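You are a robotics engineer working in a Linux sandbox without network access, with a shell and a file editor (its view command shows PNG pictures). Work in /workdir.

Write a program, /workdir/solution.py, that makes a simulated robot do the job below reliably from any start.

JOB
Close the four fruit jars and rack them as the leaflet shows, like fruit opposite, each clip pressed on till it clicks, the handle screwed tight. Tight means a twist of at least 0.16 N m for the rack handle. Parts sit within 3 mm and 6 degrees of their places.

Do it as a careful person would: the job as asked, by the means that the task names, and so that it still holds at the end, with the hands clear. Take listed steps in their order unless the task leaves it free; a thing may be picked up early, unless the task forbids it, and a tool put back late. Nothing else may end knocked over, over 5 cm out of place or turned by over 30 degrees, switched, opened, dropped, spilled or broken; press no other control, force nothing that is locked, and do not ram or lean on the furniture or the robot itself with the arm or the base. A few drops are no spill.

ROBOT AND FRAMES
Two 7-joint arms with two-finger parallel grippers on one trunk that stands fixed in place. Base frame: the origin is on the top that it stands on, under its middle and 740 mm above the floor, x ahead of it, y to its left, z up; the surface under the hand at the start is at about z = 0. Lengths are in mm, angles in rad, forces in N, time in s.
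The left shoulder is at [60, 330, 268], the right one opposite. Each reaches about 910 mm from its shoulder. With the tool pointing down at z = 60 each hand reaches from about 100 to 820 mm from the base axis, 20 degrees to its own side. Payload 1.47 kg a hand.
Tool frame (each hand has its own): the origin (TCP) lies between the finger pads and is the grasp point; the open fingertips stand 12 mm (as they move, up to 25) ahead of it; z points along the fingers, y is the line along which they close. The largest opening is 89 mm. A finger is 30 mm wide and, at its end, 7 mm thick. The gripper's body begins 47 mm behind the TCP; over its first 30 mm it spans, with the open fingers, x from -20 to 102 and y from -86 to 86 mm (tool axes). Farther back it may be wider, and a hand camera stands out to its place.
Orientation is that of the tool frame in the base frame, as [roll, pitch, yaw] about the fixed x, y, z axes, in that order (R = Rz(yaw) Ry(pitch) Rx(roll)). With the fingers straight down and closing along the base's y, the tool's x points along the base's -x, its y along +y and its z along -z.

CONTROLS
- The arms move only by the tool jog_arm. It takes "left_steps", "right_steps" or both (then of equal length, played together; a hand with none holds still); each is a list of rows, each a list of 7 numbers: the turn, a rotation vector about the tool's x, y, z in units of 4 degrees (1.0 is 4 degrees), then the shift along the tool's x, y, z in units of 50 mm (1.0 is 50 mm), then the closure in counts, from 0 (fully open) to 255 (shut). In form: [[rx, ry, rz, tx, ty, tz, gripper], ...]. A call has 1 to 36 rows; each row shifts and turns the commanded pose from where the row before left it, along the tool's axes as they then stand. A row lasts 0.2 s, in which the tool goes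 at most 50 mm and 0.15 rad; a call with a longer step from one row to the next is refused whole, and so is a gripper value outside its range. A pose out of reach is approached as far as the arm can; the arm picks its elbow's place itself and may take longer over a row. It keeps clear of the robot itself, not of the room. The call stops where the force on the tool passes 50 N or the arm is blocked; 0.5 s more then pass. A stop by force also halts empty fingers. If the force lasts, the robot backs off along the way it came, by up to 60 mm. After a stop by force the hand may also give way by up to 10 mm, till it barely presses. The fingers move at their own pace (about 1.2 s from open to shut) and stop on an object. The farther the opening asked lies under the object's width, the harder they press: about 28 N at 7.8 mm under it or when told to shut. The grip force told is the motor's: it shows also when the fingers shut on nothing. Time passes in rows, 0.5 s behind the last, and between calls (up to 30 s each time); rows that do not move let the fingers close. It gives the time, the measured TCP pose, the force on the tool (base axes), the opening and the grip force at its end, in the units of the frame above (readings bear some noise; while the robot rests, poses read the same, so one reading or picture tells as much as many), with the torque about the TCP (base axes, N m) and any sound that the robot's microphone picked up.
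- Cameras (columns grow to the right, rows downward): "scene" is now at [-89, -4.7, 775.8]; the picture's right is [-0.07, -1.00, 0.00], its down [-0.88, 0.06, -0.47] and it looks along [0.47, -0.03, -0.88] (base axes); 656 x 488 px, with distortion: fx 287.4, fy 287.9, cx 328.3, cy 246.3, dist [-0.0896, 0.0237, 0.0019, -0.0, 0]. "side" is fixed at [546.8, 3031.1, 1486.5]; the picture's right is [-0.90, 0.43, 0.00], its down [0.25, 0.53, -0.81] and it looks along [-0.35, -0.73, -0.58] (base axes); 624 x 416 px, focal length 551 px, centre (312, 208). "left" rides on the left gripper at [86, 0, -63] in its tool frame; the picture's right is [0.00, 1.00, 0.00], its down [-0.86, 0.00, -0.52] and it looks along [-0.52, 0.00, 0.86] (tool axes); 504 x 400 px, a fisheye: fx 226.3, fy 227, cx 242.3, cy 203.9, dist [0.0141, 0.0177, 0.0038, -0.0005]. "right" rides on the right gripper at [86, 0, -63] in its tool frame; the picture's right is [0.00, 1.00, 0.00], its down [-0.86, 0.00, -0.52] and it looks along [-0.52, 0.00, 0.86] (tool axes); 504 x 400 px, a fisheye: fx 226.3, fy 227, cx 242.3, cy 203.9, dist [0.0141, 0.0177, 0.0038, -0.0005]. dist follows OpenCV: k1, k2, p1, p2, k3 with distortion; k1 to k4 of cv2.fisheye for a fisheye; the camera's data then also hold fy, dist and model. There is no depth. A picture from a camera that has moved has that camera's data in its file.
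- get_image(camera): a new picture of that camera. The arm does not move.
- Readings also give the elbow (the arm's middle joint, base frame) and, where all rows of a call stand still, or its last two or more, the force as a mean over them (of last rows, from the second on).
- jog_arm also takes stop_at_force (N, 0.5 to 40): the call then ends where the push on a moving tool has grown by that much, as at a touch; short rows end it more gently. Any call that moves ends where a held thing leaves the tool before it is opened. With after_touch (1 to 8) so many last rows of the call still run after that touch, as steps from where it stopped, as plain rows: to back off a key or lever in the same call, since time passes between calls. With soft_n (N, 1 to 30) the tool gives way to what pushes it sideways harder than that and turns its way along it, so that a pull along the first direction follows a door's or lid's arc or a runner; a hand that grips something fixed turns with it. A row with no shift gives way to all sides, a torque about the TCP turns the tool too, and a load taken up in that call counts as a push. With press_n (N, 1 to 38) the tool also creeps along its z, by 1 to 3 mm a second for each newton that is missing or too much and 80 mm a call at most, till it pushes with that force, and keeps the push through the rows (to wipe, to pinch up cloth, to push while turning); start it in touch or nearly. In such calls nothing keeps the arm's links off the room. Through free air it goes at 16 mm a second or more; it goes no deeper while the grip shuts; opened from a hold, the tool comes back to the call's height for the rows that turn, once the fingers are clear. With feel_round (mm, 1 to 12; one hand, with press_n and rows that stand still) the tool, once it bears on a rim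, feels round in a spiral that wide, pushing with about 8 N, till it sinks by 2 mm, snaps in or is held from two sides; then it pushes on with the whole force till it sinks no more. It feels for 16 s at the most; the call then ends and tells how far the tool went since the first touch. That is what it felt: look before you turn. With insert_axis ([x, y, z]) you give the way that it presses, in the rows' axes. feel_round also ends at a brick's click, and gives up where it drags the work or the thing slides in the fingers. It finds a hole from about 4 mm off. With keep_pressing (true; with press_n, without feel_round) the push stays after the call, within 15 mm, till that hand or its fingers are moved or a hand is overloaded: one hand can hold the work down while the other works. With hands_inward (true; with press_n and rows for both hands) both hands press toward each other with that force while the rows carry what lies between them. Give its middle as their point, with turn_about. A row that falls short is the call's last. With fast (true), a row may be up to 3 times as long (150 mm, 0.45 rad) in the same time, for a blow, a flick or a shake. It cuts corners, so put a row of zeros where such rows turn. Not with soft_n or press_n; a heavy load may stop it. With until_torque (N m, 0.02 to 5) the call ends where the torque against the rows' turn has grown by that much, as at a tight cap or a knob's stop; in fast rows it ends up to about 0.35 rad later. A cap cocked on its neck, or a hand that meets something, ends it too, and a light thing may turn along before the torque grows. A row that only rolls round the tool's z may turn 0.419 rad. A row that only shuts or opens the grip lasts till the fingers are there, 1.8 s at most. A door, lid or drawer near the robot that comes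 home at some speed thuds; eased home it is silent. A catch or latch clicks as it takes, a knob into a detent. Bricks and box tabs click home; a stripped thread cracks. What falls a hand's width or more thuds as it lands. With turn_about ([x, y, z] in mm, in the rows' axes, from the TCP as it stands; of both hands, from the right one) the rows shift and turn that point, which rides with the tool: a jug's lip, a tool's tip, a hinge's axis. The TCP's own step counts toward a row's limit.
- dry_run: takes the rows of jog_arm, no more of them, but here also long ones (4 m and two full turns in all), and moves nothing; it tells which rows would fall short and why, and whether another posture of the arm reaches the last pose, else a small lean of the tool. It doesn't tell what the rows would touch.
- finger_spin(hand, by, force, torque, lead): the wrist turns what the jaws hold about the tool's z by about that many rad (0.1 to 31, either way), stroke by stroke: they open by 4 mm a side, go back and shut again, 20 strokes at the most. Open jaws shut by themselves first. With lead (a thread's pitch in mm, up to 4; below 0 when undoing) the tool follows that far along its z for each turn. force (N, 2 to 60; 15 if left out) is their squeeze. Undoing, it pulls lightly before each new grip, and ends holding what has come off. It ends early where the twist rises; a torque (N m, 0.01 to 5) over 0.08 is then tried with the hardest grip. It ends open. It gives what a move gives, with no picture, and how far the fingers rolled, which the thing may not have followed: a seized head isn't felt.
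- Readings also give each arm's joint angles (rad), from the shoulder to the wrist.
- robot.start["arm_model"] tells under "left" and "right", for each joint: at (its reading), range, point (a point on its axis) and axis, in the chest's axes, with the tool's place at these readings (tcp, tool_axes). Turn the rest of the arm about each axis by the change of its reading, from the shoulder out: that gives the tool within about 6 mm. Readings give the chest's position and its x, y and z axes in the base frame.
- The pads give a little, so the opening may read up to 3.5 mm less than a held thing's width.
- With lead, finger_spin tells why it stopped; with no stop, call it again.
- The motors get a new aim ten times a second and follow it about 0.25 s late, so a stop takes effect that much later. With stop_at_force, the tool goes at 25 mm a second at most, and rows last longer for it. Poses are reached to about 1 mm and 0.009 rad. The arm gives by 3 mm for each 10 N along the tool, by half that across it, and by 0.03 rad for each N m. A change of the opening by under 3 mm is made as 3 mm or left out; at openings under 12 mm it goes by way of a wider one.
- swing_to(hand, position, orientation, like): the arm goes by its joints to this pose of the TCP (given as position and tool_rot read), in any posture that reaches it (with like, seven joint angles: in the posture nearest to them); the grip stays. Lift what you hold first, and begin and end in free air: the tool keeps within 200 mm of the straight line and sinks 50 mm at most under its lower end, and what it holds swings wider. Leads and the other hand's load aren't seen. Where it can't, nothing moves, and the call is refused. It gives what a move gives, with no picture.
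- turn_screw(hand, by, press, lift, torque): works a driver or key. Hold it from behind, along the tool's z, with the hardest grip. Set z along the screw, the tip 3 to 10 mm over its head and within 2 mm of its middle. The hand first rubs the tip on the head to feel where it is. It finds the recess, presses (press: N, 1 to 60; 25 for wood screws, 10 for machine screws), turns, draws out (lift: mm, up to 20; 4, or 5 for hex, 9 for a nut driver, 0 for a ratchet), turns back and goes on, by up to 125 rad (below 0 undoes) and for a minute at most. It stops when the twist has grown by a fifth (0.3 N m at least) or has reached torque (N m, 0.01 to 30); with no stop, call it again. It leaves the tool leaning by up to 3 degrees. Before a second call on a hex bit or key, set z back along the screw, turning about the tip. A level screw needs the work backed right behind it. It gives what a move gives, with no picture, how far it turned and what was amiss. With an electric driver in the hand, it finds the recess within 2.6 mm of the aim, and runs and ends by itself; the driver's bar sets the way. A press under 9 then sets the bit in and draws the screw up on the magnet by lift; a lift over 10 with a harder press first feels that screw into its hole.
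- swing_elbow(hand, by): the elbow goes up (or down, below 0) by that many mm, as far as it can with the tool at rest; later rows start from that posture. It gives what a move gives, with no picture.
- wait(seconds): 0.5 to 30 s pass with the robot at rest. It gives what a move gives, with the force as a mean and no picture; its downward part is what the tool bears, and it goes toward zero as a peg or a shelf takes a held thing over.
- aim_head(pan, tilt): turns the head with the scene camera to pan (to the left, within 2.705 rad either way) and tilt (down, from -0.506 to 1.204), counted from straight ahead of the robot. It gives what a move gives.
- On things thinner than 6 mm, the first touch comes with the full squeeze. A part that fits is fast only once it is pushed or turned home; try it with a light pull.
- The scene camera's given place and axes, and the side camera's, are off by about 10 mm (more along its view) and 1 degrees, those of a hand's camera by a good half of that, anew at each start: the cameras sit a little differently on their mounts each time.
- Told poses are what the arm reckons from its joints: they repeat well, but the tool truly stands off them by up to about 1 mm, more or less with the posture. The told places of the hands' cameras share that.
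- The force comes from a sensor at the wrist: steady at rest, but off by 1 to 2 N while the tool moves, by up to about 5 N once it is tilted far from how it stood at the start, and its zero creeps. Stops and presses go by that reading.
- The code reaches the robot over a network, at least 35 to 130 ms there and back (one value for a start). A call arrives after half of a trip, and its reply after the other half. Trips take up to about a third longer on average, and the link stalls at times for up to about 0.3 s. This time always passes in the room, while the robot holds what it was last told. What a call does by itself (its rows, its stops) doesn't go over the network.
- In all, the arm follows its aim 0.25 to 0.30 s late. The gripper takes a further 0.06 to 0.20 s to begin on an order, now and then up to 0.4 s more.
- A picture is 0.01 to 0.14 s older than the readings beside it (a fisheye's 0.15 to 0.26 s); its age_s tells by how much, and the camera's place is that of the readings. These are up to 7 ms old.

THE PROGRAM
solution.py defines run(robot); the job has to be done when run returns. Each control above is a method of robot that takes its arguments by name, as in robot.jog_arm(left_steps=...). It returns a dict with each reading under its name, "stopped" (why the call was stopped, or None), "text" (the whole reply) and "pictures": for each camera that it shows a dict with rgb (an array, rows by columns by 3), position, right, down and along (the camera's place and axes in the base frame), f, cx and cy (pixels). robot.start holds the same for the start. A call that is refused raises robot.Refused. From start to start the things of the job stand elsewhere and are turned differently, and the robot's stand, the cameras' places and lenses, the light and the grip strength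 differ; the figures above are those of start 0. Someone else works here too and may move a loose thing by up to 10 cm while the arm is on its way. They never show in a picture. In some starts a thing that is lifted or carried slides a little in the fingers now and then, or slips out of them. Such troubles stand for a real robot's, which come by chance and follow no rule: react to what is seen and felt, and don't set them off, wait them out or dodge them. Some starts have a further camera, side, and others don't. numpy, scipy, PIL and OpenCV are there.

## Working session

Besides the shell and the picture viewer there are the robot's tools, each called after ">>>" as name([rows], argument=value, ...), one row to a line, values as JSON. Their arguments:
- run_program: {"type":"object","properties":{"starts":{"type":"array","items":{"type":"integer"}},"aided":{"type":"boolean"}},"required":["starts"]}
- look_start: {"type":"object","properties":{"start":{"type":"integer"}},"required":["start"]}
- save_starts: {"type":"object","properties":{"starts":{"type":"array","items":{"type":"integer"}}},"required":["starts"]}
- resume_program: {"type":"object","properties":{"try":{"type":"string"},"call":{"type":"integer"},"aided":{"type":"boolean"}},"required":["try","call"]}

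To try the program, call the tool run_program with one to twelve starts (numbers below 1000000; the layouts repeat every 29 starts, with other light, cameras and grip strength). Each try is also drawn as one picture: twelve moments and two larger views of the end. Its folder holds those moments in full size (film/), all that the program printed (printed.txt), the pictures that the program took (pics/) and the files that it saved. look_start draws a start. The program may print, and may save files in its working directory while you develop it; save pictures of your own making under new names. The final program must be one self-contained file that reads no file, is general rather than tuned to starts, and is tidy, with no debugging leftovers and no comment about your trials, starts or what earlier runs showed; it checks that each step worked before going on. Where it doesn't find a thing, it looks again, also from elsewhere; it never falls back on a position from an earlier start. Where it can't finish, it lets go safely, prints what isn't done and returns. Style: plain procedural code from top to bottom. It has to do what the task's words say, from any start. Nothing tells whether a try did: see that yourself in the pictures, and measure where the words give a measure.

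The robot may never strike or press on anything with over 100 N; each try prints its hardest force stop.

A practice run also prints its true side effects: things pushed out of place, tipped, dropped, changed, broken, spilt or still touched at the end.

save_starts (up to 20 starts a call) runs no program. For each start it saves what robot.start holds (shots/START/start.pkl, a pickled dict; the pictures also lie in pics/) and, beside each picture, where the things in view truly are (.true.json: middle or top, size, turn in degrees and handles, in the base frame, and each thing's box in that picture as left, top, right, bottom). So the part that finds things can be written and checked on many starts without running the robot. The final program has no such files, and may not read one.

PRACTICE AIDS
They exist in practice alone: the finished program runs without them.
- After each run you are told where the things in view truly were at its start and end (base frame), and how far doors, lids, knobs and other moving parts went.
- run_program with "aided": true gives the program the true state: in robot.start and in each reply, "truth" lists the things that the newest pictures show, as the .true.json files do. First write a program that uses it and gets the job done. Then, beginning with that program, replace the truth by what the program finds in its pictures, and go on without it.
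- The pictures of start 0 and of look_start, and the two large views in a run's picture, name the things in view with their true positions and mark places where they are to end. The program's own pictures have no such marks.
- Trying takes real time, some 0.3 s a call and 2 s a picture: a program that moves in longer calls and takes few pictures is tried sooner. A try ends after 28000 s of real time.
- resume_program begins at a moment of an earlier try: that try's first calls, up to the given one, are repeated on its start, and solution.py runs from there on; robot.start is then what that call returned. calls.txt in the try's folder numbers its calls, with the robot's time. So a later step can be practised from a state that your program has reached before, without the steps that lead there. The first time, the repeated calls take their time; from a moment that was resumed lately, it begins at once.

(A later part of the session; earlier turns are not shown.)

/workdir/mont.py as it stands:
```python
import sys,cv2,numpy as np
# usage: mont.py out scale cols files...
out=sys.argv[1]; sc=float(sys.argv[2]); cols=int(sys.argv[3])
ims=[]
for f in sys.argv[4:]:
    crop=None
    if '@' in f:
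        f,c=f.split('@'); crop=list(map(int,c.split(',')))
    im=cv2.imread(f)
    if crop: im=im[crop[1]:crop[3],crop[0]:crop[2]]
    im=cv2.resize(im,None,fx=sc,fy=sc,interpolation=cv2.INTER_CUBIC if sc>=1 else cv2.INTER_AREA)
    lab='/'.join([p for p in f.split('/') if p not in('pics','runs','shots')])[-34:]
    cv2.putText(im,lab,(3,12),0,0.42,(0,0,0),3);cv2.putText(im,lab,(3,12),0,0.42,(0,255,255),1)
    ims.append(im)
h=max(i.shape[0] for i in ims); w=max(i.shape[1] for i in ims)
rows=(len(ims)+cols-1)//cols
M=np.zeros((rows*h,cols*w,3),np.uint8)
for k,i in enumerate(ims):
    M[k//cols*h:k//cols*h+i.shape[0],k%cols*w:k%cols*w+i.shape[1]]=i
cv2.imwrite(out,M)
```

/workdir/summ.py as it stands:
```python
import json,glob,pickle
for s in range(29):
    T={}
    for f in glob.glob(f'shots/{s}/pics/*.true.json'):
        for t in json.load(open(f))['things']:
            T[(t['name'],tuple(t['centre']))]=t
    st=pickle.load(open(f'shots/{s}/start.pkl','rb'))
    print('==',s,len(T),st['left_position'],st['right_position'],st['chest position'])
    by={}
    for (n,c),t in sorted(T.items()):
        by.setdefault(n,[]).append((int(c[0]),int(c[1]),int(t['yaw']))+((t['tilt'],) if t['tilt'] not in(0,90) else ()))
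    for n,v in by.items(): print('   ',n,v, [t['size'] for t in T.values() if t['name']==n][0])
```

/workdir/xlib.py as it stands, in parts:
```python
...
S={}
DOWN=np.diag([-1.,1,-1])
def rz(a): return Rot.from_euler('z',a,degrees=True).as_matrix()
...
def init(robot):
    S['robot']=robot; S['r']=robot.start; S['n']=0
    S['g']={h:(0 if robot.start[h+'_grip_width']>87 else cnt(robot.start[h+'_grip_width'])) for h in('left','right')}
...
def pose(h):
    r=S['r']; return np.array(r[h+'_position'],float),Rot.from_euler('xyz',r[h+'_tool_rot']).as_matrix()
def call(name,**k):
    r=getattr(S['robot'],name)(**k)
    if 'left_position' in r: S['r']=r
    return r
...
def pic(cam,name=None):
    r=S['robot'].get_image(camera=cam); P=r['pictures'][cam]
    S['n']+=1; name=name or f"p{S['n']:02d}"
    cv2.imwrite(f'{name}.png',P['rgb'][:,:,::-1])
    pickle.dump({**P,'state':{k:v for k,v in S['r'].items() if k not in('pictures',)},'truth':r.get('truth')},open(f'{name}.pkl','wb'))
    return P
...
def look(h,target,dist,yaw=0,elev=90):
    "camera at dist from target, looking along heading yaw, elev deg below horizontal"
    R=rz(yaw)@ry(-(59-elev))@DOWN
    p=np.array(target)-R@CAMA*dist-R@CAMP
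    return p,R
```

View /workdir/v/a.png

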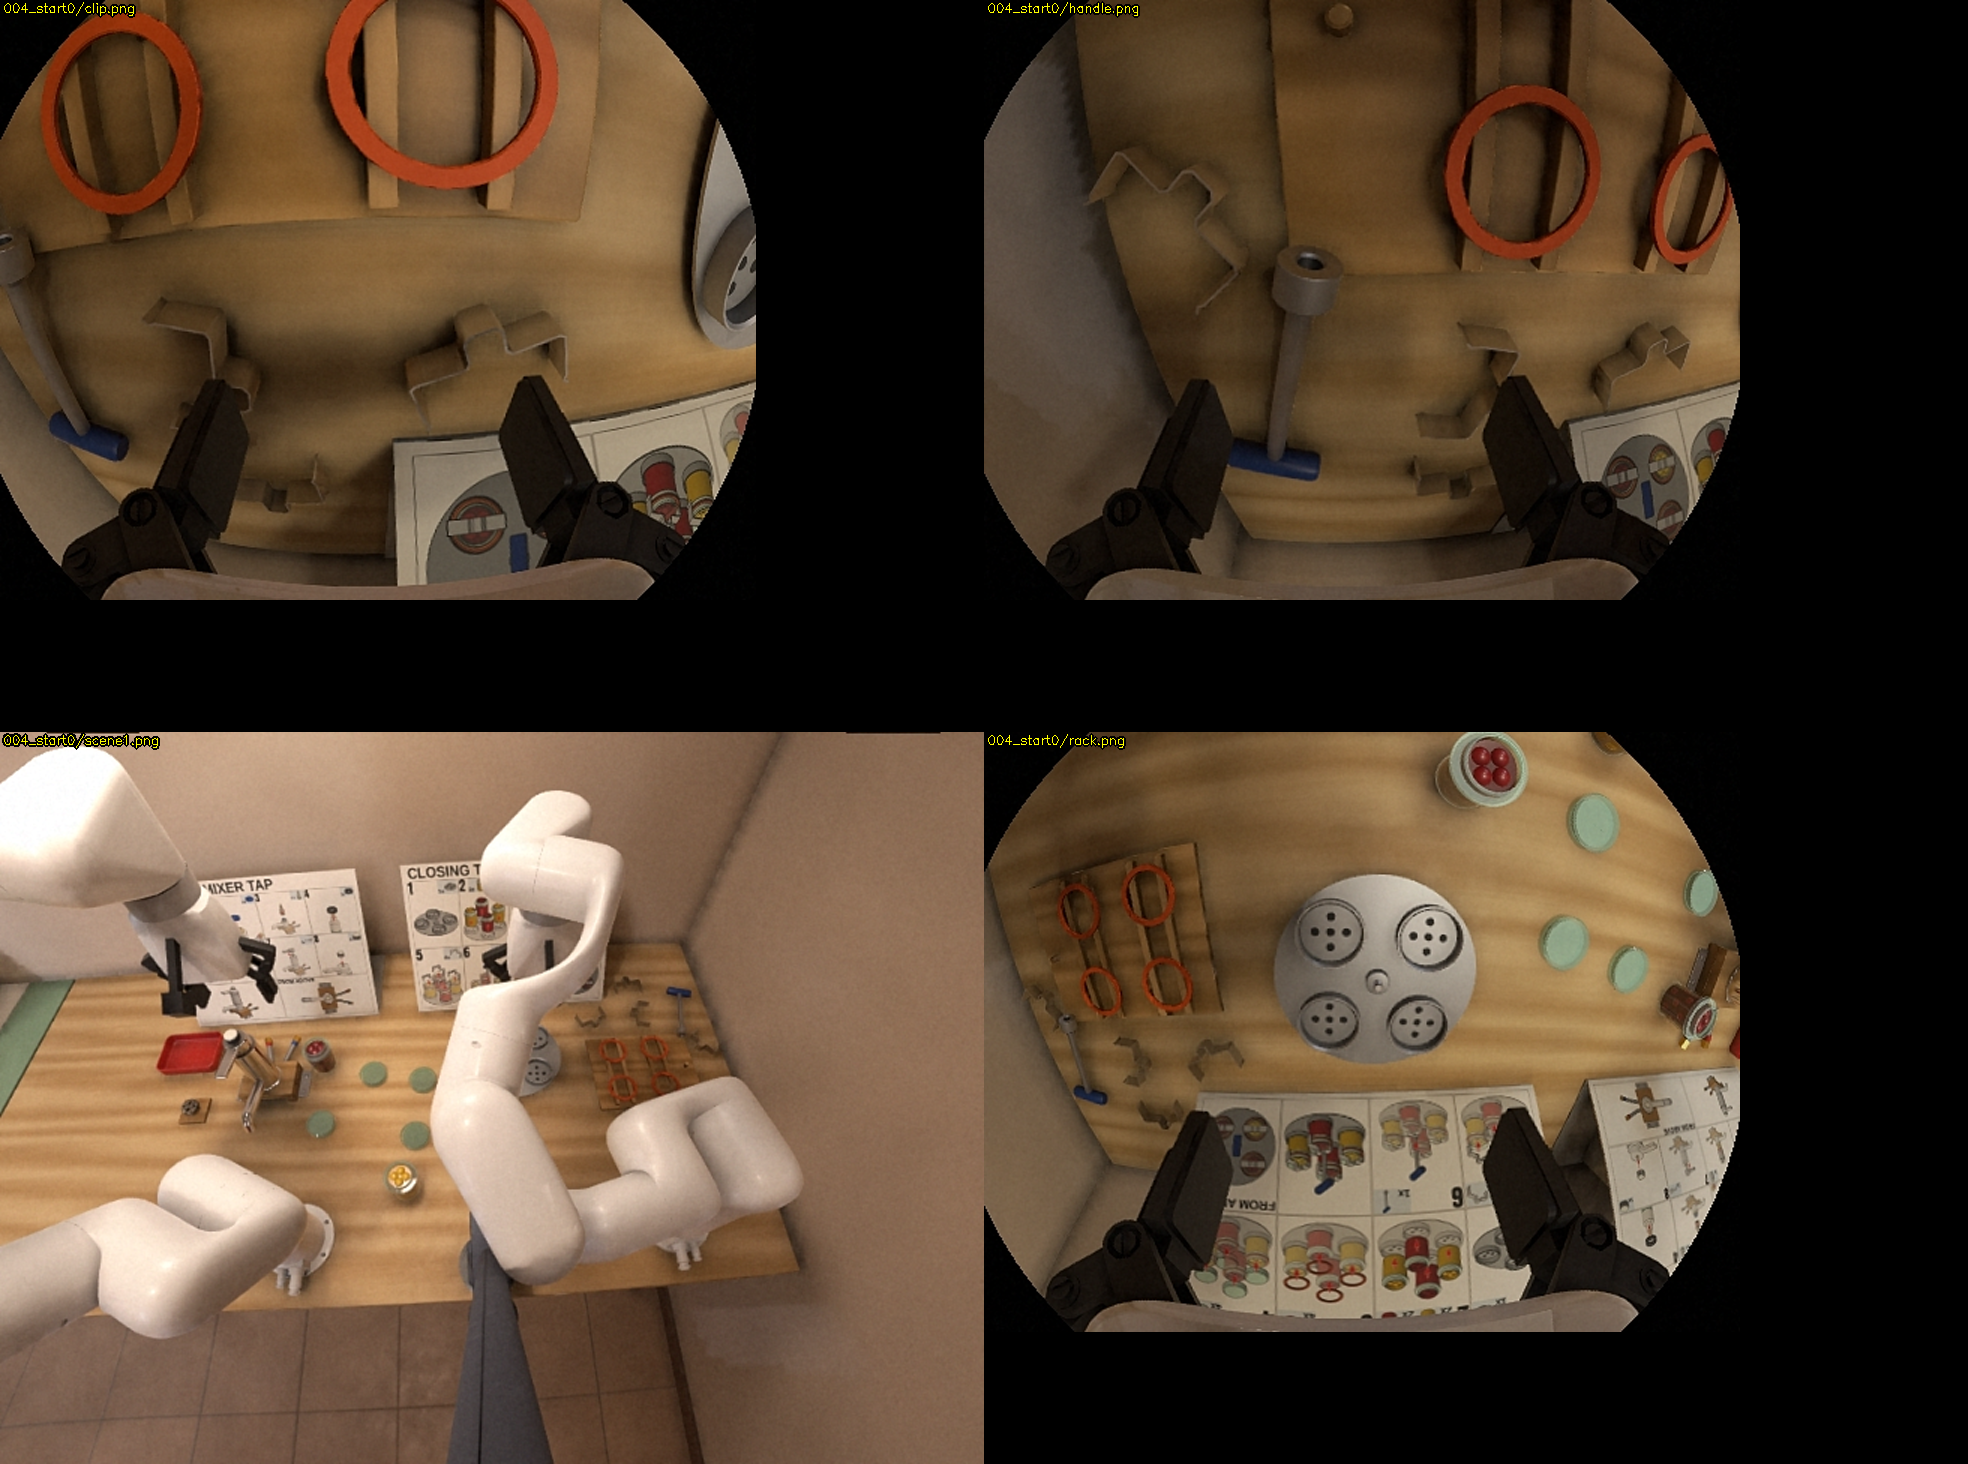

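```bash
cd /workdir
python3 - <<'E'
import pickle,json
for n in('handle','clip'):
    t=pickle.load(open(f'runs/004_start0/{n}.pkl','rb'))['truth']; print(n,[(x['name'],x['centre']) for x in t])
import glob
names=set()
for f in glob.glob('shots/*/pics/*.true.json'):
    j=json.load(open(f)); names|={t['name'] for t in j['things']}|{k for k in j}
print(names)
for s in range(29):
    st=pickle.load(open(f'shots/{s}/start.pkl','rb'))
    T=json.load(open(f'shots/{s}/pics/000_right.true.json'))['things']
    print(s,st['left_joint angles'],st['right_joint angles'],[(t['tilt'],t['foot_top_z']) for t in T if t['name']=='spring clip' and t['foot_top_z']!=[0,16]],{k:(round(p['f']),round(p['cx']),round(p['cy'])) for k,p in st['pictures'].items() if k in('right',)})
E
```

```text
handle [('preserving rack', [414.0, -76.0, 15.0]), ('cherry jar', [229.0, -4.0, 35.0]), ('rubber ring', [319.0, -286.0, 18.0]), ('glass lid', [245.0, 129.0, 7.0]), ('yellow plum jar', [141.0, -62.0, 35.0]), ('rubber ring', [321.0, -376.0, 18.0]), ('glass lid', [281.0, 316.0, 7.0]), ('cherry jar', [424.0, 327.0, 35.0]), ('rubber ring', [409.0, -284.0, 18.0]), ('glass lid', [368.0, 116.0, 7.0]), ('yellow plum jar', [147.0, 145.0, 35.0]), ('rubber ring', [411.0, -374.0, 18.0]), ('glass lid', [390.0, 220.0, 7.0]), ('spring clip', [598.0, -358.0, 8.0]), ('spring clip', [504.0, -257.0, 8.0]), ('spring clip', [426.0, -494.0, 8.0])]
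clip [('preserving rack', [414.0, -76.0, 15.0]), ('cherry jar', [229.0, -4.0, 35.0]), ('rubber ring', [319.0, -286.0, 18.0]), ('glass lid', [245.0, 129.0, 7.0]), ('yellow plum jar', [141.0, -62.0, 35.0]), ('rubber ring', [321.0, -376.0, 18.0]), ('glass lid', [281.0, 316.0, 7.0]), ('cherry jar', [424.0, 327.0, 35.0]), ('rubber ring', [409.0, -284.0, 18.0]), ('glass lid', [368.0, 116.0, 7.0]), ('yellow plum jar', [147.0, 145.0, 35.0]), ('rubber ring', [411.0, -374.0, 18.0]), ('glass lid', [390.0, 220.0, 7.0]), ('spring clip', [598.0, -358.0, 8.0]), ('spring clip', [504.0, -257.0, 8.0]), ('spring clip', [426.0, -494.0, 8.0])]
{'things', 'preserving rack', 'rubber ring', 'yellow plum jar', 'spring clip', 'cherry jar', 'time_s', 'glass lid'}
0 [0.705, -0.122, 0.021, 2.03, 0.003, 1.232, -2.417] [-1.028, -0.538, 0.726, 2.107, 0.347, 1.461, 2.724] [] {'right': (226, 242, 204)}
1 [0.473, 0.016, 0.122, 1.909, -0.002, 1.216, -2.545] [0.342, -0.426, -0.051, 2.173, -0.021, 1.395, -2.843] [] {'right': (226, 242, 204)}
2 [0.747, 0.051, 0.091, 1.845, -0.005, 1.246, -2.3] [-1.131, -0.642, -0.087, 2.365, -0.052, 1.415, 1.948] [] {'right': (226, 242, 204)}
3 [0.757, 0.042, 0.077, 1.813, -0.003, 1.286, -2.304] [-1.257, -0.628, 0.007, 2.56, 0.003, 1.21, 1.888] [] {'right': (226, 242, 204)}
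4 [0.81, 0.119, 0.08, 1.658, -0.009, 1.363, -2.25] [1.157, -0.646, -0.867, 2.133, -0.48, 1.475, -2.69] [(0, [0.0, 42.0])] {'right': (226, 242, 204)}
5 [0.538, 0.18, 0.192, 1.6, -0.035, 1.365, -2.409] [-1.44, -0.63, -0.077, 2.274, -0.044, 1.496, 1.642] [] {'right': (226, 242, 204)}
6 [0.867, -0.305, -0.211, 2.096, -0.065, 1.344, -2.461] [0.653, -0.208, -0.456, 2.178, -0.099, 1.152, -2.896] [] {'right': (226, 242, 204)}
7 [0.709, -0.26, -0.054, 2.058, -0.014, 1.344, -2.484] [0.532, -0.459, -0.007, 2.173, -0.003, 1.426, -2.616] [] {'right': (226, 242, 204)}
8 [0.799, -0.41, -0.195, 2.173, -0.079, 1.372, -2.506] [0.51, -0.361, -0.147, 2.145, -0.052, 1.354, -2.759] [] {'right': (226, 242, 204)}
9 [0.819, 0.079, 0.042, 1.772, -0.003, 1.292, -2.279] [1.834, -0.747, -1.513, 1.932, -0.77, 1.344, -2.587] [(0, [0.0, 42.0])] {'right': (226, 242, 204)}
10 [0.752, 0.04, 0.082, 1.703, -0.002, 1.4, -2.306] [-1.518, -0.642, -0.024, 2.436, -0.014, 1.347, 1.607] [] {'right': (226, 242, 204)}
11 [0.511, 0.01, 0.084, 1.705, 0.0, 1.428, -2.546] [0.609, -0.616, -0.323, 2.22, -0.185, 1.515, -2.789] [] {'right': (226, 242, 204)}
12 [0.583, 0.204, 0.162, 1.546, -0.033, 1.391, -2.396] [-1.227, 0.881, 1.84, 1.691, -0.846, 1.698, -2.531] [] {'right': (226, 242, 204)}
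13 [0.426, 0.096, 0.23, 1.833, -0.023, 1.216, -2.478] [-1.075, -0.574, 0.806, 2.086, 0.405, 1.485, 2.745] [(0, [0.0, 42.0])] {'right': (226, 242, 204)}
14 [0.565, -0.141, 0.141, 2.014, 0.024, 1.269, -2.438] [-0.99, -0.595, 0.682, 2.295, 0.372, 1.347, 2.658] [] {'right': (226, 242, 204)}
15 [0.393, 0.124, 0.298, 1.595, -0.037, 1.428, -2.447] [-1.312, 0.693, 1.6, 1.939, -0.721, 1.309, -2.62] [] {'right': (226, 242, 204)}
16 [0.695, -0.22, -0.023, 2.066, -0.005, 1.295, -2.468] [0.915, -0.473, -0.531, 2.327, -0.246, 1.241, -2.627] [] {'right': (226, 242, 204)}
17 [0.899, -0.148, -0.398, 2.126, -0.063, 1.152, -2.609] [0.426, -0.476, 0.066, 2.197, 0.028, 1.424, -2.662] [(0, [0.0, 42.0]), (0, [0.0, 42.0])] {'right': (226, 242, 204)}
18 [0.766, -0.281, -0.115, 2.107, -0.033, 1.316, -2.478] [0.822, -0.504, -0.428, 2.149, -0.204, 1.461, -2.677] [] {'right': (226, 242, 204)}
19 [0.757, 0.295, 0.016, 1.689, -0.005, 1.157, -2.368] [-1.288, -0.361, 0.789, 2.08, 0.264, 1.328, 2.545] [] {'right': (226, 242, 204)}
20 [0.698, 0.311, 0.096, 1.67, -0.033, 1.161, -2.34] [-0.99, -0.531, 0.367, 2.416, 0.192, 1.234, 2.405] [] {'right': (226, 242, 204)}
21 [0.805, 0.11, 0.073, 1.587, -0.007, 1.445, -2.262] [-1.161, -0.642, -0.07, 2.477, -0.044, 1.307, 1.936] [] {'right': (226, 242, 204)}
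22 [0.469, -0.075, 0.051, 2.07, 0.003, 1.147, -2.623] [0.766, -0.543, -0.401, 2.166, -0.204, 1.484, -2.707] [] {'right': (226, 242, 204)}
23 [0.552, 0.269, 0.22, 1.738, -0.061, 1.141, -2.351] [-1.52, -0.63, -0.024, 2.553, -0.016, 1.218, 1.607] [] {'right': (226, 242, 204)}
24 [0.618, 0.188, 0.11, 1.593, -0.021, 1.36, -2.41] [-1.316, -0.639, 0.052, 2.499, 0.035, 1.283, 1.857] [(0, [0.0, 42.0])] {'right': (226, 242, 204)}
25 [0.648, 0.295, 0.138, 1.696, -0.044, 1.154, -2.344] [-1.162, -0.641, -0.065, 2.37, -0.038, 1.412, 1.934] [] {'right': (226, 242, 204)}
26 [0.827, -0.295, -0.175, 2.119, -0.052, 1.311, -2.466] [0.674, -0.208, -0.463, 2.206, -0.101, 1.124, -2.876] [] {'right': (226, 242, 204)}
27 [0.442, 0.075, 0.199, 1.862, -0.016, 1.206, -2.496] [-1.342, -0.309, 1.051, 2.114, 0.288, 1.199, 2.723] [] {'right': (226, 242, 204)}
28 [0.773, -0.26, -0.112, 2.091, -0.03, 1.309, -2.468] [0.548, -0.328, -0.185, 2.318, -0.065, 1.147, -2.745] [] {'right': (226, 242, 204)}
```

```bash
cd /workdir; cat > kin.py <<'E'
ARM={}
def skew(v): return np.array([[0,-v[2],v[1]],[v[2],0,-v[0]],[-v[1],v[0],0.]])
def load_arms(start):
    base=np.array(start['chest position'])
    for h,m in start['arm_model'].items():
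        ax=np.array(m['axis']); ax/=np.linalg.norm(ax,axis=1)[:,None]
        R0=Rot.from_matrix(np.array(m['tool_axes']).T).as_matrix()
        K=np.array([skew(a) for a in ax])
        ARM[h]=dict(at=np.array(m['at']),lim=np.array(m['range']),ax=ax,pt=np.array(m['point'])+base,K=K,K2=K@K,p0=np.array(m['tcp'])+base,R0=R0)
def fk(h,Q):
    A=ARM[h]; Q=np.atleast_2d(Q); d=Q-A['at']; n=len(Q)
    R=np.tile(np.eye(3),(n,1,1)); t=np.zeros((n,3)); pts=np.empty((n,7,3)); axs=np.empty((n,7,3))
    for j in range(7):
        pts[:,j]=R@A['pt'][j]+t; axs[:,j]=R@A['ax'][j]
        R=R@(np.eye(3)+np.sin(d[:,j,None,None])*A['K'][j]+(1-np.cos(d[:,j,None,None]))*A['K2'][j])
        t=pts[:,j]-R@A['pt'][j]
    return R@A['p0']+t,R@A['R0'],pts,axs
def ik(h,p,R,Q,iters=40,lock=2):
    Q=np.array(np.atleast_2d(Q),float)
    for _ in range(iters):
        pp,RR,pts,axs=fk(h,Q)
        e=np.concatenate([(p-pp)/300,Rot.from_matrix(R@RR.transpose(0,2,1)).as_rotvec()],1)
        J=np.concatenate([np.cross(axs,pp[:,None]-pts)/300,axs],2).transpose(0,2,1)
        if lock is not None: J[:,:,lock]=0
        dq=(J.transpose(0,2,1)@np.linalg.solve(J@J.transpose(0,2,1)+1e-3*np.eye(6),e[...,None]))[...,0]
        Q+=dq*np.minimum(1,0.4/(np.abs(dq).max(1,keepdims=True)+1e-9))
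    Q[:,[0,2,4,6]]=(Q[:,[0,2,4,6]]+np.pi)%(2*np.pi)-np.pi
    return Q,np.abs(e).max(1)<2e-3
def natural(h,p,R,j3s=(0,.3,-.3,.6,-.6,1,-1),margin=0.12):
    A=ARM[h]; s=A['ax'][0][2]; b=A['pt'][0]
    w=np.array(p)-R[:,2]*250
    az=np.arctan2(w[1]-b[1],w[0]-b[0])
    Q=np.array([[s*az-j3*.9,-.3,j3,2.,0,1.3,0] for j3 in j3s])
    Q,ok=ik(h,np.array(p),R,Q)
    ok&=((Q>A['lim'][:,0]+margin)&(Q<A['lim'][:,1]-margin)).all(1)
    return Q[ok]
def swing(h,p,R,q=None,say=True):
    if q is None:
        Q=natural(h,p,R)
        if not len(Q): print('no ik',p); return
        q=Q[0]
    q0=np.array(S['r'][h+'_joint angles']); t0=S['r']['time']
    try: r=call('swing_to',hand=h,position=[float(x) for x in p],orientation=[float(x) for x in Rot.from_matrix(R).as_euler('xyz')],like=[float(x) for x in q])
    except S['robot'].Refused as e: print('REFUSED',np.round(p),e); return
    p1,R1=pose(h)
    if say: print(f"swing {h} {np.round(p)} err {np.round(p1-p,1)} rot {np.round(np.degrees(Rot.from_matrix(R1@R.T).as_rotvec()),2)} q {np.round(q,2)} dq {np.round(np.array(r[h+'_joint angles'])-q,2)} t {r['time']-t0:.1f} {r['stopped']}",[l for l in r['text'].split('\n') if l.split(':')[0] not in r or 'out of' in l])
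    return r
E
cat > x2.py <<'E'
def run(robot):
    init(robot); load_arms(robot.start)
    swing('left',[330,330,330],DOWN)
    swing('right',[400,-200,300],rz(-60)@DOWN)
    k=0
    for yaw,el,d,off in((-60,90,200,0),(-60,60,170,0),(-130,60,170,0),(180,60,170,0),(180,90,150,0),(110,60,170,0),(60,60,170,0),(60,90,260,0),(90,50,260,0)):
        swing('right',*look('right',[414,-76,10],d,yaw,el)); pic('right',f'rack{k}'); k+=1
    swing('right',[300,-100,200],rz(100)@DOWN)
    swing('right',*look('right',[229,-4,60],150,120,90)); pic('right','jar0')
    swing('right',*look('right',[229,-4,60],150,120,55)); pic('right','jar1')
    swing('right',*look('right',[229,-4,60],140,120,25)); pic('right','jar2')
    swing('right',[300,0,200],rz(100)@DOWN)
    swing('right',*look('right',[368,116,10],120,100,90)); pic('right','lid0')
    swing('right',*look('right',[368,116,10],140,100,45)); pic('right','lid1')
    swing('right',[350,0,200],rz(100)@DOWN)
    swing('right',[450,-250,200],rz(-60)@DOWN)
    swing('right',*look('right',[504,-257,10],110,-70,90)); pic('right','clip0')
    swing('right',*look('right',[504,-257,10],130,-70,55)); pic('right','clip1')
    swing('right',*look('right',[480,-440,10],150,-90,90)); pic('right','han0')
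    swing('right',*look('right',[480,-440,10],170,-90,60)); pic('right','han1')
    swing('right',[400,-330,300],rz(-60)@DOWN)
E
cat xlib.py kin.py x2.py > solution.py
```

```text
(no output)
```

>>> run_program(starts=[0])

```text
start 0: the program ran to its end; ended at 60 s after 43 calls; force stops 1, the hardest at 50 N; side effects: none; picture: runs/005_start0/film.png
truly, at the start (base frame, mm): preserving rack middle [414.0, -76.0, 15.0], turned -93.0 degrees; cherry jar middle [229.0, -4.0, 35.0], turned 7.0 degrees; rubber ring middle [319.0, -286.0, 18.0], turned -89.0 degrees; glass lid middle [245.0, 129.0, 7.0], turned 82.0 degrees; yellow plum jar middle [141.0, -62.0, 35.0], turned -44.0 degrees; rubber ring middle [321.0, -376.0, 18.0], turned -89.0 degrees; glass lid middle [281.0, 316.0, 7.0], turned -94.0 degrees; cherry jar middle [424.0, 327.0, 35.0], turned -137.0 degrees; rubber ring middle [409.0, -284.0, 18.0], turned -89.0 degrees; glass lid middle [368.0, 116.0, 7.0], turned 90.0 degrees; yellow plum jar middle [147.0, 145.0, 35.0], turned 39.0 degrees; rubber ring middle [411.0, -374.0, 18.0], turned -89.0 degrees; glass lid middle [390.0, 220.0, 7.0], turned -173.0 degrees; spring clip middle [598.0, -358.0, 8.0], turned 96.0 degrees; spring clip middle [504.0, -257.0, 8.0], turned -68.0 degrees; spring clip middle [426.0, -494.0, 8.0], turned -141.0 degrees
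truly, at the end (base frame, mm): preserving rack middle [414.0, -76.0, 15.0], turned -93.0 degrees; cherry jar middle [229.0, -4.0, 35.0], turned 7.0 degrees; rubber ring middle [319.0, -286.0, 18.0], turned -89.0 degrees; glass lid middle [245.0, 129.0, 7.0], turned 82.0 degrees; yellow plum jar middle [141.0, -62.0, 35.0], turned -44.0 degrees; rubber ring middle [321.0, -376.0, 18.0], turned -89.0 degrees; glass lid middle [281.0, 316.0, 7.0], turned -94.0 degrees; cherry jar middle [424.0, 327.0, 35.0], turned -137.0 degrees; rubber ring middle [409.0, -284.0, 18.0], turned -89.0 degrees; glass lid middle [368.0, 116.0, 7.0], turned 90.0 degrees; yellow plum jar middle [147.0, 145.0, 35.0], turned 39.0 degrees; rubber ring middle [411.0, -374.0, 18.0], turned -89.0 degrees; glass lid middle [390.0, 220.0, 7.0], turned -173.0 degrees; spring clip middle [598.0, -358.0, 8.0], turned 96.0 degrees; spring clip middle [504.0, -257.0, 8.0], turned -68.0 degrees; spring clip middle [426.0, -494.0, 8.0], turned -141.0 degrees
0.12] q [ 1.37  0.22  0.    2.14 -0.37  1.24  2.62] dq [-0.02  0.    0.02 -0.   -0.01  0.    0.01] t 1.7 None []
swing right [227.  -1. 126.] err [ 0.6 -0.2  0.3] rot [0.06 0.14 0.02] q [ 1.08 -0.2   0.    2.59  0.09  0.72  2.06] dq [-0.02  0.    0.02 -0.    0.01  0.   -0.01] t 1.6 None []
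swing right [239. -22. 115.] err [-0.1 -0.1  0.1] rot [-0.11  0.14  0.13] q [ 0.8  -0.23  0.    2.73  0.96  0.72  1.08] dq [-0.03  0.    0.03 -0.    0.    0.01 -0.  ] t 2.0 None []
swing right [300   0 200] err [0.4 0.2 0. ] rot [0.21 0.13 0.3 ] q [ 0.94 -0.17  0.    2.31 -0.    1.    2.34] dq [-0.08  0.    0.07 -0.    0.02 -0.   -0.02] t 2.4 None []
swing right [361. 157.  32.] err [ 0.   0.1 -0. ] rot [-0.05  0.27  0.25] q [ 1.14  0.97  0.    1.15 -0.3   1.49  2.63] dq [ 0.02  0.   -0.04 -0.    0.03 -0.   -0.02] t 2.1 None []
swing right [368. 116.  69.] err [ 0.4 -0.3  0.1] rot [0.2  0.06 0.08] q [0.93 0.37 0.   2.1  0.36 0.52 2.02] dq [-0.01 -0.    0.01  0.    0.   -0.   -0.  ] t 2.1 None []
swing right [350   0 200] err [0.4 0.3 0.3] rot [ 0.21 -0.17  0.01] q [ 0.85 -0.07  0.    2.2  -0.    1.01  2.25] dq [ 0.08 -0.   -0.08  0.   -0.   -0.    0.  ] t 1.5 None []
swing right [ 450 -250  200] err [-0.3  0.  -0.4] rot [ 0.23  0.17 -0.08] q [ 0.2  -0.21  0.    2.34 -0.    1.   -1.89] dq [ 0.06  0.   -0.06 -0.   -0.01  0.    0.01] t 5.4 None []
swing right [ 518. -296.   22.] err [-4.4  4.9 14.4] rot [-2.35  0.06  1.43] q [-0.12  0.49  0.    2.05  0.59  0.96 -2.47] dq [ 0.03 -0.05 -0.01  0.02 -0.05  0.01  0.05] t 1.7 stopped (right hand): the force on the tool passed its limit at 50 N (the readings are from after the stop); the commanded pose is now the measured one []
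swing right [ 509. -272.   60.] err [-0.3  0.1  0.4] rot [ 0.06 -0.2   0.14] q [ 0.15  0.22  0.    2.32 -0.12  0.6  -1.67] dq [-0.01 -0.    0.01  0.   -0.   -0.    0.  ] t 1.8 None []
swing right [ 480. -481.   62.] err [ 6.7 53.5 -8.8] rot [-11.46   4.37   6.68] q [-0.55  0.39  0.    2.07  0.53  1.06 -2.47] dq [ 0.21 -0.05 -0.    0.08 -0.18 -0.13  0.22] t 1.7 stopped (right hand): the arm was blocked; the commanded pose is now the measured one []
swing right [ 480. -440.   93.] err [-0.4 -0.2  0.2] rot [-0.08 -0.03 -0.1 ] q [-0.26  0.1   0.    2.35  0.03  0.7  -1.85] dq [ 0.06 -0.   -0.06  0.    0.01  0.   -0.  ] t 1.4 None []
swing right [ 400 -330  300] err [ 0.   0.6 -0.2] rot [ 0.14 -0.02 -0.02] q [ 0.   -0.47  0.    2.28 -0.    1.33 -2.09] dq [-0.04 -0.    0.04  0.    0.02  0.   -0.02] t 1.7 None []
```

```bash
cd /workdir; head -12 runs/005_start0/printed.txt | cut -c1-220; python3 mont.py v/a.png 1.3 3 runs/005_start0/{jar0,jar1,jar2,lid0,lid1,rack2,clip0,clip1,han1}.png
```

```text
swing left [330 330 330] err [-0.1  0.  -0.2] rot [-0.21  0.   -0.03] q [-0.46 -0.76  0.3   2.35  0.21  1.53  2.89] dq [-0.03 -0.01  0.02 -0.    0.02  0.   -0.02] t 6.8 None []
swing right [ 400 -200  300] err [ 0.  -0.2  0.1] rot [-0.1  -0.16 -0.02] q [ 0.37 -0.39  0.    2.22 -0.    1.31 -1.73] dq [-0.01 -0.    0.01  0.    0.   -0.   -0.  ] t 5.8 None []
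swing right [ 435. -112.  112.] err [-0.5  0.2 -0.2] rot [-0.06  0.34  0.  ] q [ 0.3   0.15  0.    2.26  0.65  0.98 -2.23] dq [-0.01  0.    0.01 -0.   -0.01  0.    0.01] t 1.5 None []
swing right [414. -76.  93.] err [ 0.1  0.4 -0.2] rot [0.16 0.12 0.09] q [ 0.62  0.1   0.    2.35  0.03  0.69 -1.5 ] dq [-0.08  0.    0.08 -0.   -0.01  0.    0.  ] t 1.8 None []
swing right [414. -76.  93.] err [ 0.1 -0.4  0.4] rot [-0.12 -0.02  0.07] q [ 0.62  0.09  0.    2.37  0.01  0.67 -0.26] dq [-0.02 -0.    0.02 -0.   -0.01  0.    0.  ] t 2.3 None []
swing right [414. -76.  93.] err [ 0.  -0.2  0.2] rot [-0.09  0.08 -0.12] q [ 0.63  0.09  0.    2.36 -0.02  0.67  0.64] dq [ 0.01 -0.   -0.01 -0.    0.    0.    0.  ] t 2.0 None []
swing right [373. -76.  62.] err [-0.4  0.  -0.1] rot [ 0.03  0.12 -0.15] q [ 0.71  0.02  0.    2.64 -1.43  0.35  2.06] dq [ 0.06  0.   -0.06  0.    0.01 -0.   -0.  ] t 2.5 None []
swing right [414. -76.  93.] err [-0.1 -0.1  0.4] rot [-0.05 -0.12 -0.07] q [ 0.63  0.1   0.    2.35 -0.03  0.7   1.87] dq [ 0.03 -0.   -0.03  0.    0.   -0.    0.  ] t 2.5 None []
swing right [414. -76.  93.] err [ 0.6  0.  -0.5] rot [-0.24 -0.23  0.09] q [ 0.62  0.11  0.    2.34 -0.01  0.71  2.73] dq [ 0.08  0.   -0.07 -0.    0.01 -0.   -0.  ] t 1.9 None []
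swing right [434. -41. 172.] err [ 0.2 -0.2 -0. ] rot [-0.09 -0.15  0.19] q [ 0.74  0.49  0.    1.53 -0.16  1.64  2.87] dq [ 0. -0. -0.  0. -0. -0. -0.] t 2.0 None []
swing right [ 414. -149.  160.] err [ 0.  -0.  -0.2] rot [-0.    0.09 -0.05] q [ 0.41 -0.19  0.    2.47  0.2   0.81  1.85] dq [-0.02  0.    0.02 -0.    0.    0.   -0.  ] t 2.1 None []
swing right [ 300 -100  200] err [-0.1  0.2  0. ] rot [ 0.24 -0.05  0.01] q [ 0.76 -0.44  0.    2.55 -0.    1.03  2.16] dq [-0.05 -0.    0.04  0.    0.02 -0.   -0.02] t 1.3 None []
```

View /workdir/v/a.png

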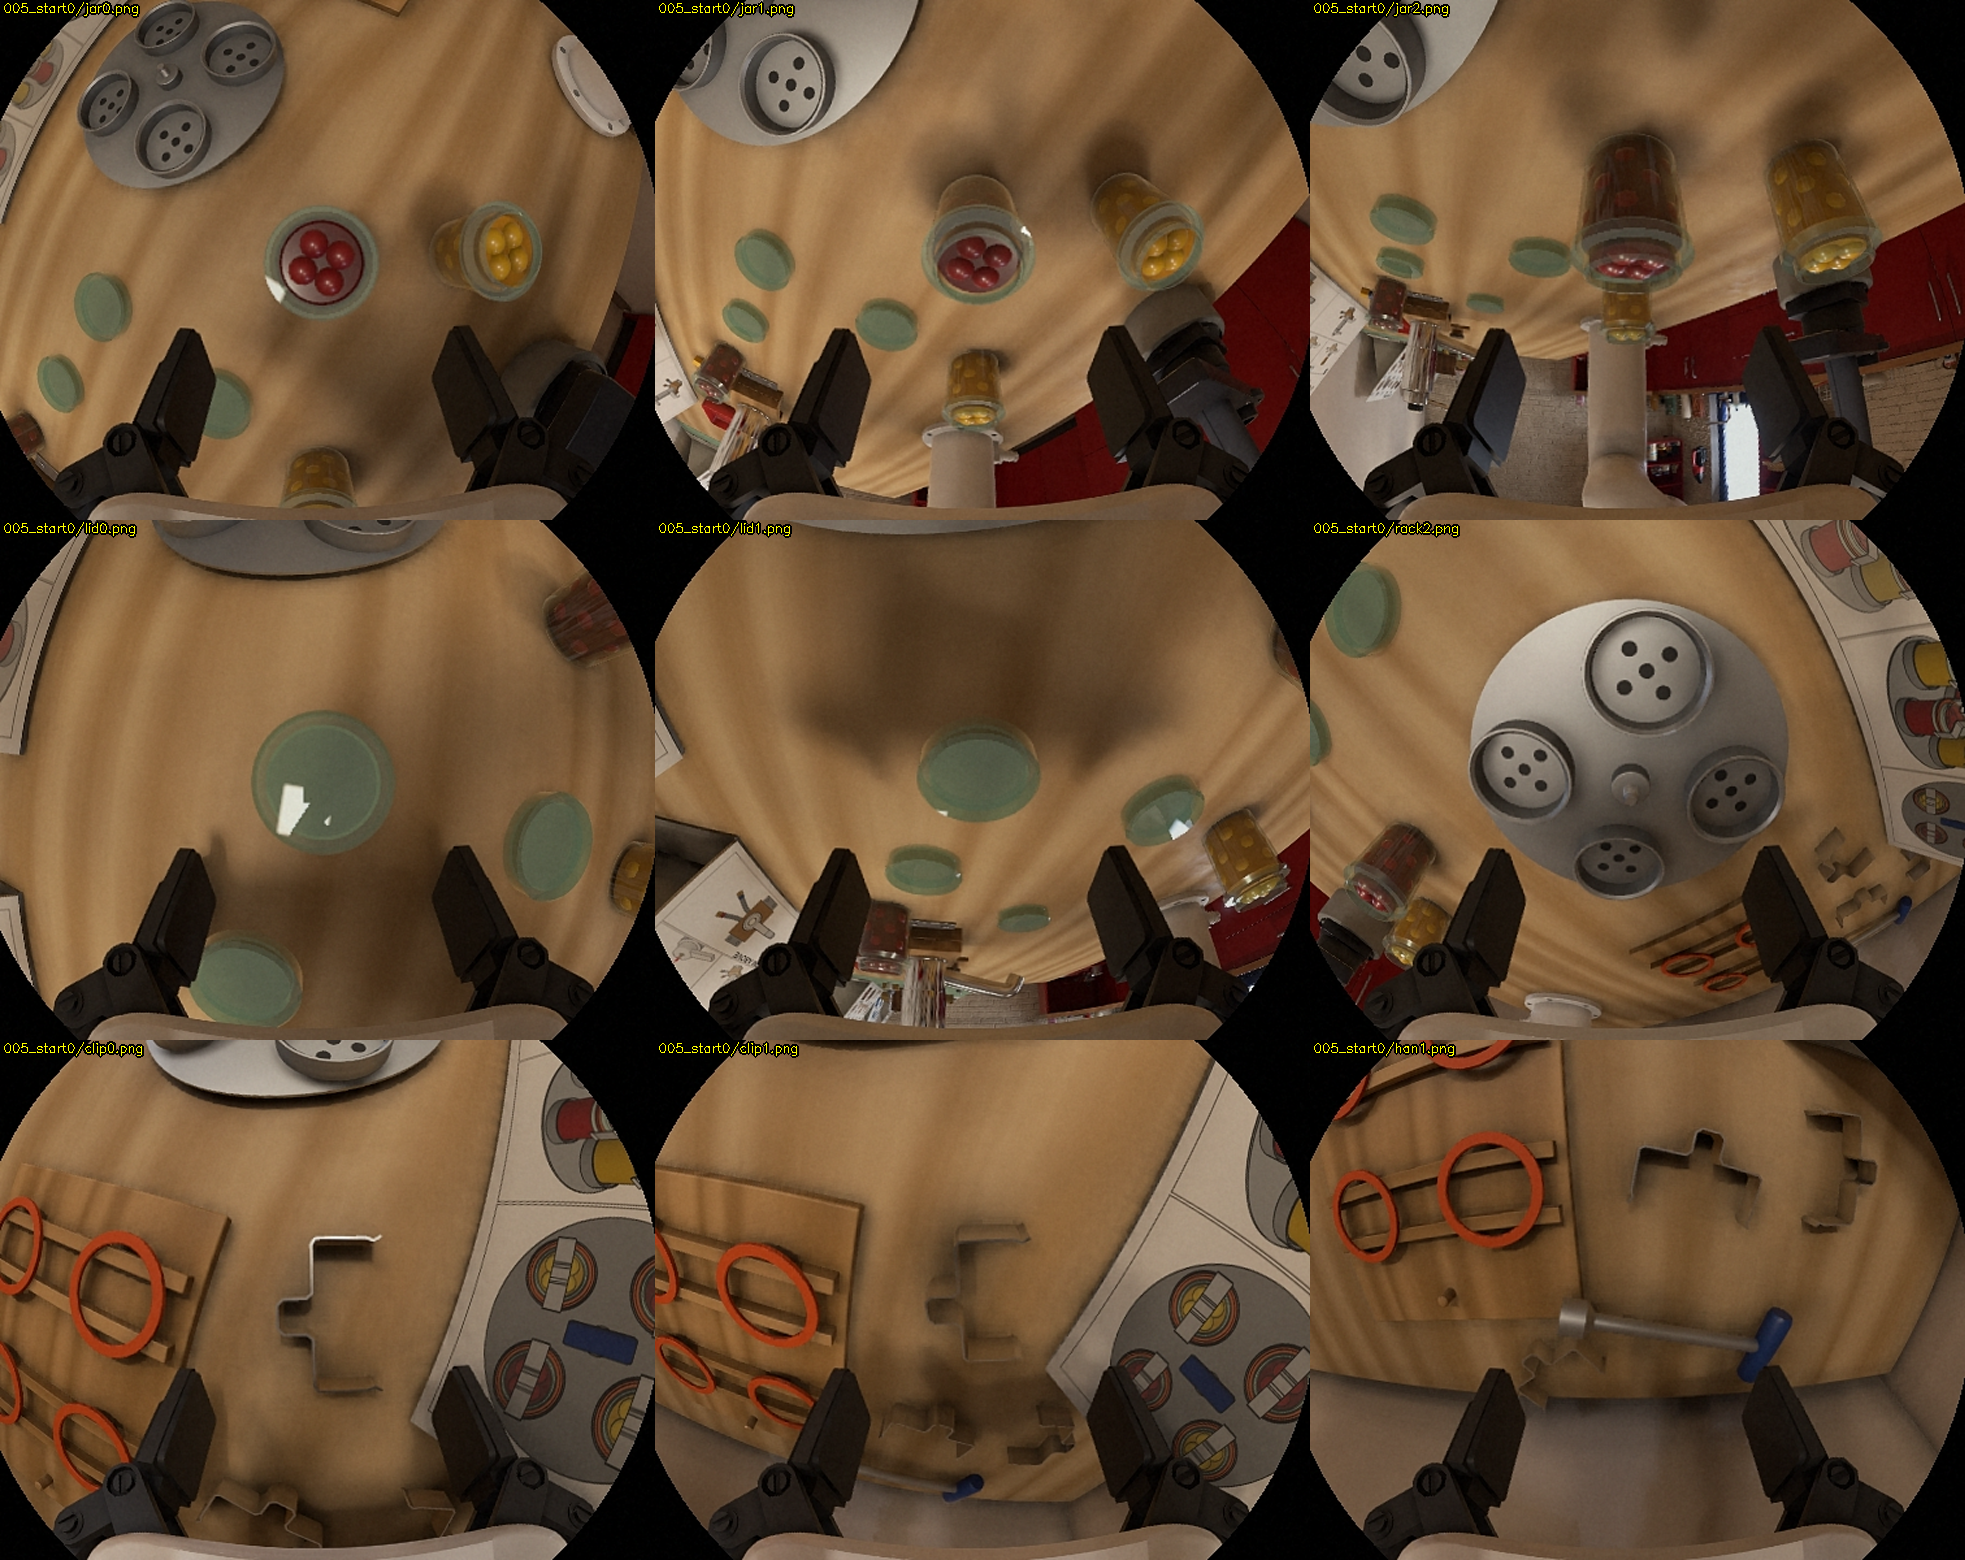

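```bash
cd /workdir; cat > cam.py <<'E'
import numpy as np, cv2, pickle
from scipy.spatial.transform import Rotation as Rot
from scipy.optimize import least_squares
def load(f): return pickle.load(open(f if f.endswith('.pkl') else f+'.pkl','rb'))
def campose(P,c):
    R=np.array([P['right'],P['down'],P['along']]).T; U,_,V=np.linalg.svd(R); R=U@V
    return P['position']+R@c[:3],R@Rot.from_rotvec(c[3:6]).as_matrix()
def intr(P,c):
    e=list(c[6:])+[0]*4
    return P['f']+e[0],P['fy']+e[0],P['cx']+e[1],P['cy']+e[2],np.array(P['dist'])+[e[3],0,0,0]
def proj(P,X,c):
    p,R=campose(P,c); Y=(np.asarray(X,float)-p)@R; fx,fy,cx,cy,k=intr(P,c)
    r=np.hypot(Y[...,0],Y[...,1])+1e-9; t=np.arctan2(r,Y[...,2]); t2=t*t
    s=t*(1+t2*(k[0]+t2*(k[1]+t2*(k[2]+t2*k[3]))))/r
    return np.stack([fx*s*Y[...,0]+cx,fy*s*Y[...,1]+cy],-1)
def ray(P,uv,c):
    p,R=campose(P,c); fx,fy,cx,cy,k=intr(P,c); uv=np.asarray(uv,float)
    x=(uv[...,0]-cx)/fx;y=(uv[...,1]-cy)/fy; d=np.hypot(x,y)+1e-9; t=d.copy()
    for _ in range(8): t2=t*t; t=d/(1+t2*(k[0]+t2*(k[1]+t2*(k[2]+t2*k[3]))))
    return p,np.stack([np.sin(t)*x/d,np.sin(t)*y/d,np.cos(t)],-1)@R.T
def hit(P,uv,z,c):
    p,d=ray(P,uv,c); return p+d*((z-p[2])/d[...,2])[...,None]
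def ortho(P,c,x0,y0,half,z,res=0.25,img=None):
    g=np.arange(-half,half,res); X,Y=np.meshgrid(x0-g,y0-g,indexing='ij')
    uv=proj(P,np.stack([X,Y,X*0+z],-1),c).astype(np.float32)
    return cv2.remap(P['rgb'] if img is None else img,uv[...,0],uv[...,1],cv2.INTER_CUBIC)
def tri(obs,c):
    A=np.zeros((3,3));b=np.zeros(3)
    for P,uv in obs:
        p,d=ray(P,np.array(uv,float),c); M=np.eye(3)-np.outer(d,d); A+=M;b+=M@p
    X=np.linalg.solve(A,b); return X,[np.round(proj(P,X,c)-uv,1) for P,uv in obs]
E
cat > cal1.py <<'E'
from cam import *
Ps=[load(f'runs/005_start0/rack{k}') for k in range(9)]
obs=[]
def holes(P):
    g=cv2.cvtColor(P['rgb'],cv2.COLOR_RGB2GRAY).astype(np.float32)
    bg=cv2.morphologyEx(cv2.GaussianBlur(g,(0,0),1),cv2.MORPH_CLOSE,cv2.getStructuringElement(cv2.MORPH_ELLIPSE,(21,21)))
    d=1-g/(bg+1); n,L,st,ce=cv2.connectedComponentsWithStats((d>0.35).astype(np.uint8)); out=[]
    for i in range(1,n):
        x,y,w,h,a=st[i]
        if 12<a<250 and a/(w*h)>.6 and .5<w/h<2:
            m=cv2.dilate((L==i).astype(np.uint8),np.ones((3,3)))>0; yy,xx=np.nonzero(m); ww=np.clip(d[m]-.12,0,.3)
            out.append([(xx*ww).sum()/ww.sum(),(yy*ww).sum()/ww.sum()])
    return np.array(out)
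def model(x,y,yaw,z,r,s):
    out=[]
    for k in range(4):
        a=yaw+np.pi/4+k*np.pi/2; c=np.array([x+r*np.cos(a),y+r*np.sin(a),z]); out.append(c)
        for j in range(4): b=yaw+j*np.pi/2; out.append(c+[s*np.cos(b),s*np.sin(b),0])
    return np.array(out)
H=[holes(P) for P in Ps]
for ni in(0,4):
  x=np.r_[414,-76,np.radians(-93),4,62,14,np.zeros(6+ni)]
  for tol in(14,8,4,2,1.5):
    M=model(*x[:6]); pairs=[]
    for P,h in zip(Ps,H):
        u=proj(P,M,x[6:]); D=np.linalg.norm(u[:,None]-h[None],axis=2); i=np.nonzero(D.min(1)<tol)[0]; pairs.append((i,h[D.argmin(1)[i]]))
    f=lambda x:np.concatenate([(proj(P,model(*x[:6])[i],x[6:])-h).ravel() for P,(i,h) in zip(Ps,pairs)])
    s=least_squares(f,x,loss='soft_l1',f_scale=.5,x_scale='jac'); x=s.x
  print(np.round(x,4),np.degrees(x[2]),[len(i) for i,h in pairs],s.fun.std())
  print(np.round(np.sqrt(np.diag(np.linalg.inv(s.jac.T@s.jac)))*s.fun.std(),4))
  for P,(i,h) in zip(Ps,pairs): e=proj(P,model(*x[:6])[i],x[6:])-h; print(np.round(e.mean(0),2),np.round(e.std(0),2),end=';')
  print()
  if ni==0: np.save('c0.npy',x[6:])
E
python3 cal1.py; python3 -c "
import pickle
for s in range(4):
    st=pickle.load(open(f'shots/{s}/start.pkl','rb'))
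    for k in('left','right','scene'): p=st['pictures'][k]; print(s,k,p['f'],p['fy'],p['cx'],p['cy'],p['dist'])"
```

```text
[ 4.127608e+02 -7.695410e+01 -1.605400e+00  5.961100e+00  6.232550e+01
  1.401920e+01 -3.515200e+00 -9.010000e-01  5.001300e+00 -1.090000e-02
  1.700000e-03  1.700000e-03] -91.98233577017318 [20, 20, 20, 20, 20, 20, 20, 20, 18] 0.33141287347127785
[0.0276 0.0259 0.0028 0.1329 0.2027 0.0532 0.1492 0.1841 0.562  0.0009
 0.0008 0.0028]
[-0.15  0.29] [0.26 0.28];[0.02 0.07] [0.13 0.12];[-0.14 -0.02] [0.13 0.14];[0.1  0.12] [0.14 0.18];[-0.37 -0.65] [0.21 0.26];[ 0.52 -0.  ] [0.17 0.12];[-0.07  0.08] [0.19 0.08];[0.24 0.31] [0.1  0.07];[-0.12 -0.51] [0.22 0.18];
[ 4.127563e+02 -7.694940e+01 -1.608500e+00  5.941300e+00  6.267900e+01
  1.410910e+01 -3.719200e+00 -1.204700e+00  5.405300e+00  6.400000e-03
 -1.880000e-02  4.400000e-03 -1.520300e+00 -4.734600e+00 -4.140100e+00
 -3.800000e-03] -92.16075835302776 [20, 20, 20, 20, 20, 20, 20, 20, 18] 0.3223032642899058
[0.0271 0.0256 0.003  0.1337 0.4673 0.1093 0.1658 0.2151 0.7551 0.0088
 0.0075 0.0029 1.5837 1.7286 2.0639 0.0116]
[-0.14  0.28] [0.24 0.25];[0.03 0.07] [0.14 0.13];[-0.14 -0.02] [0.14 0.15];[0.09 0.13] [0.16 0.17];[-0.37 -0.59] [0.19 0.23];[0.53 0.01] [0.2  0.09];[-0.07  0.08] [0.18 0.09];[0.23 0.27] [0.08 0.07];[-0.13 -0.56] [0.19 0.21];
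0 left 226.3 227.0 242.3 203.9 [ 0.0141  0.0177  0.0038 -0.0005]
0 right 226.3 227.0 242.3 203.9 [ 0.0141  0.0177  0.0038 -0.0005]
0 scene 287.4 287.9 328.3 246.3 [-0.0896  0.0237  0.0019 -0.      0.    ]
1 left 226.3 227.0 242.3 203.9 [ 0.0141  0.0177  0.0038 -0.0005]
1 right 226.3 227.0 242.3 203.9 [ 0.0141  0.0177  0.0038 -0.0005]
1 scene 306.2 306.8 328.3 246.3 [-0.0896  0.0237  0.0019 -0.      0.    ]
2 left 226.3 227.0 242.3 203.9 [ 0.0141  0.0177  0.0038 -0.0005]
2 right 226.3 227.0 242.3 203.9 [ 0.0141  0.0177  0.0038 -0.0005]
2 scene 369.6 370.3 328.3 246.3 [-0.0896  0.0237  0.0019 -0.      0.    ]
3 left 226.3 227.0 242.3 203.9 [ 0.0141  0.0177  0.0038 -0.0005]
3 right 226.3 227.0 242.3 203.9 [ 0.0141  0.0177  0.0038 -0.0005]
3 scene 307.7 308.3 328.3 246.3 [-0.0896  0.0237  0.0019 -0.      0.    ]
```

```bash
cd /workdir; R=runs/005_start0; python3 mont.py v/a.png 4 3 $R/jar0.png@180,130,320,270 $R/jar1.png@180,110,320,250 $R/jar2.png@180,90,320,230 $R/lid0.png@180,130,320,270 $R/lid1.png@180,130,320,270 $R/rack2.png@180,130,320,270
```

```text
(no output)
```

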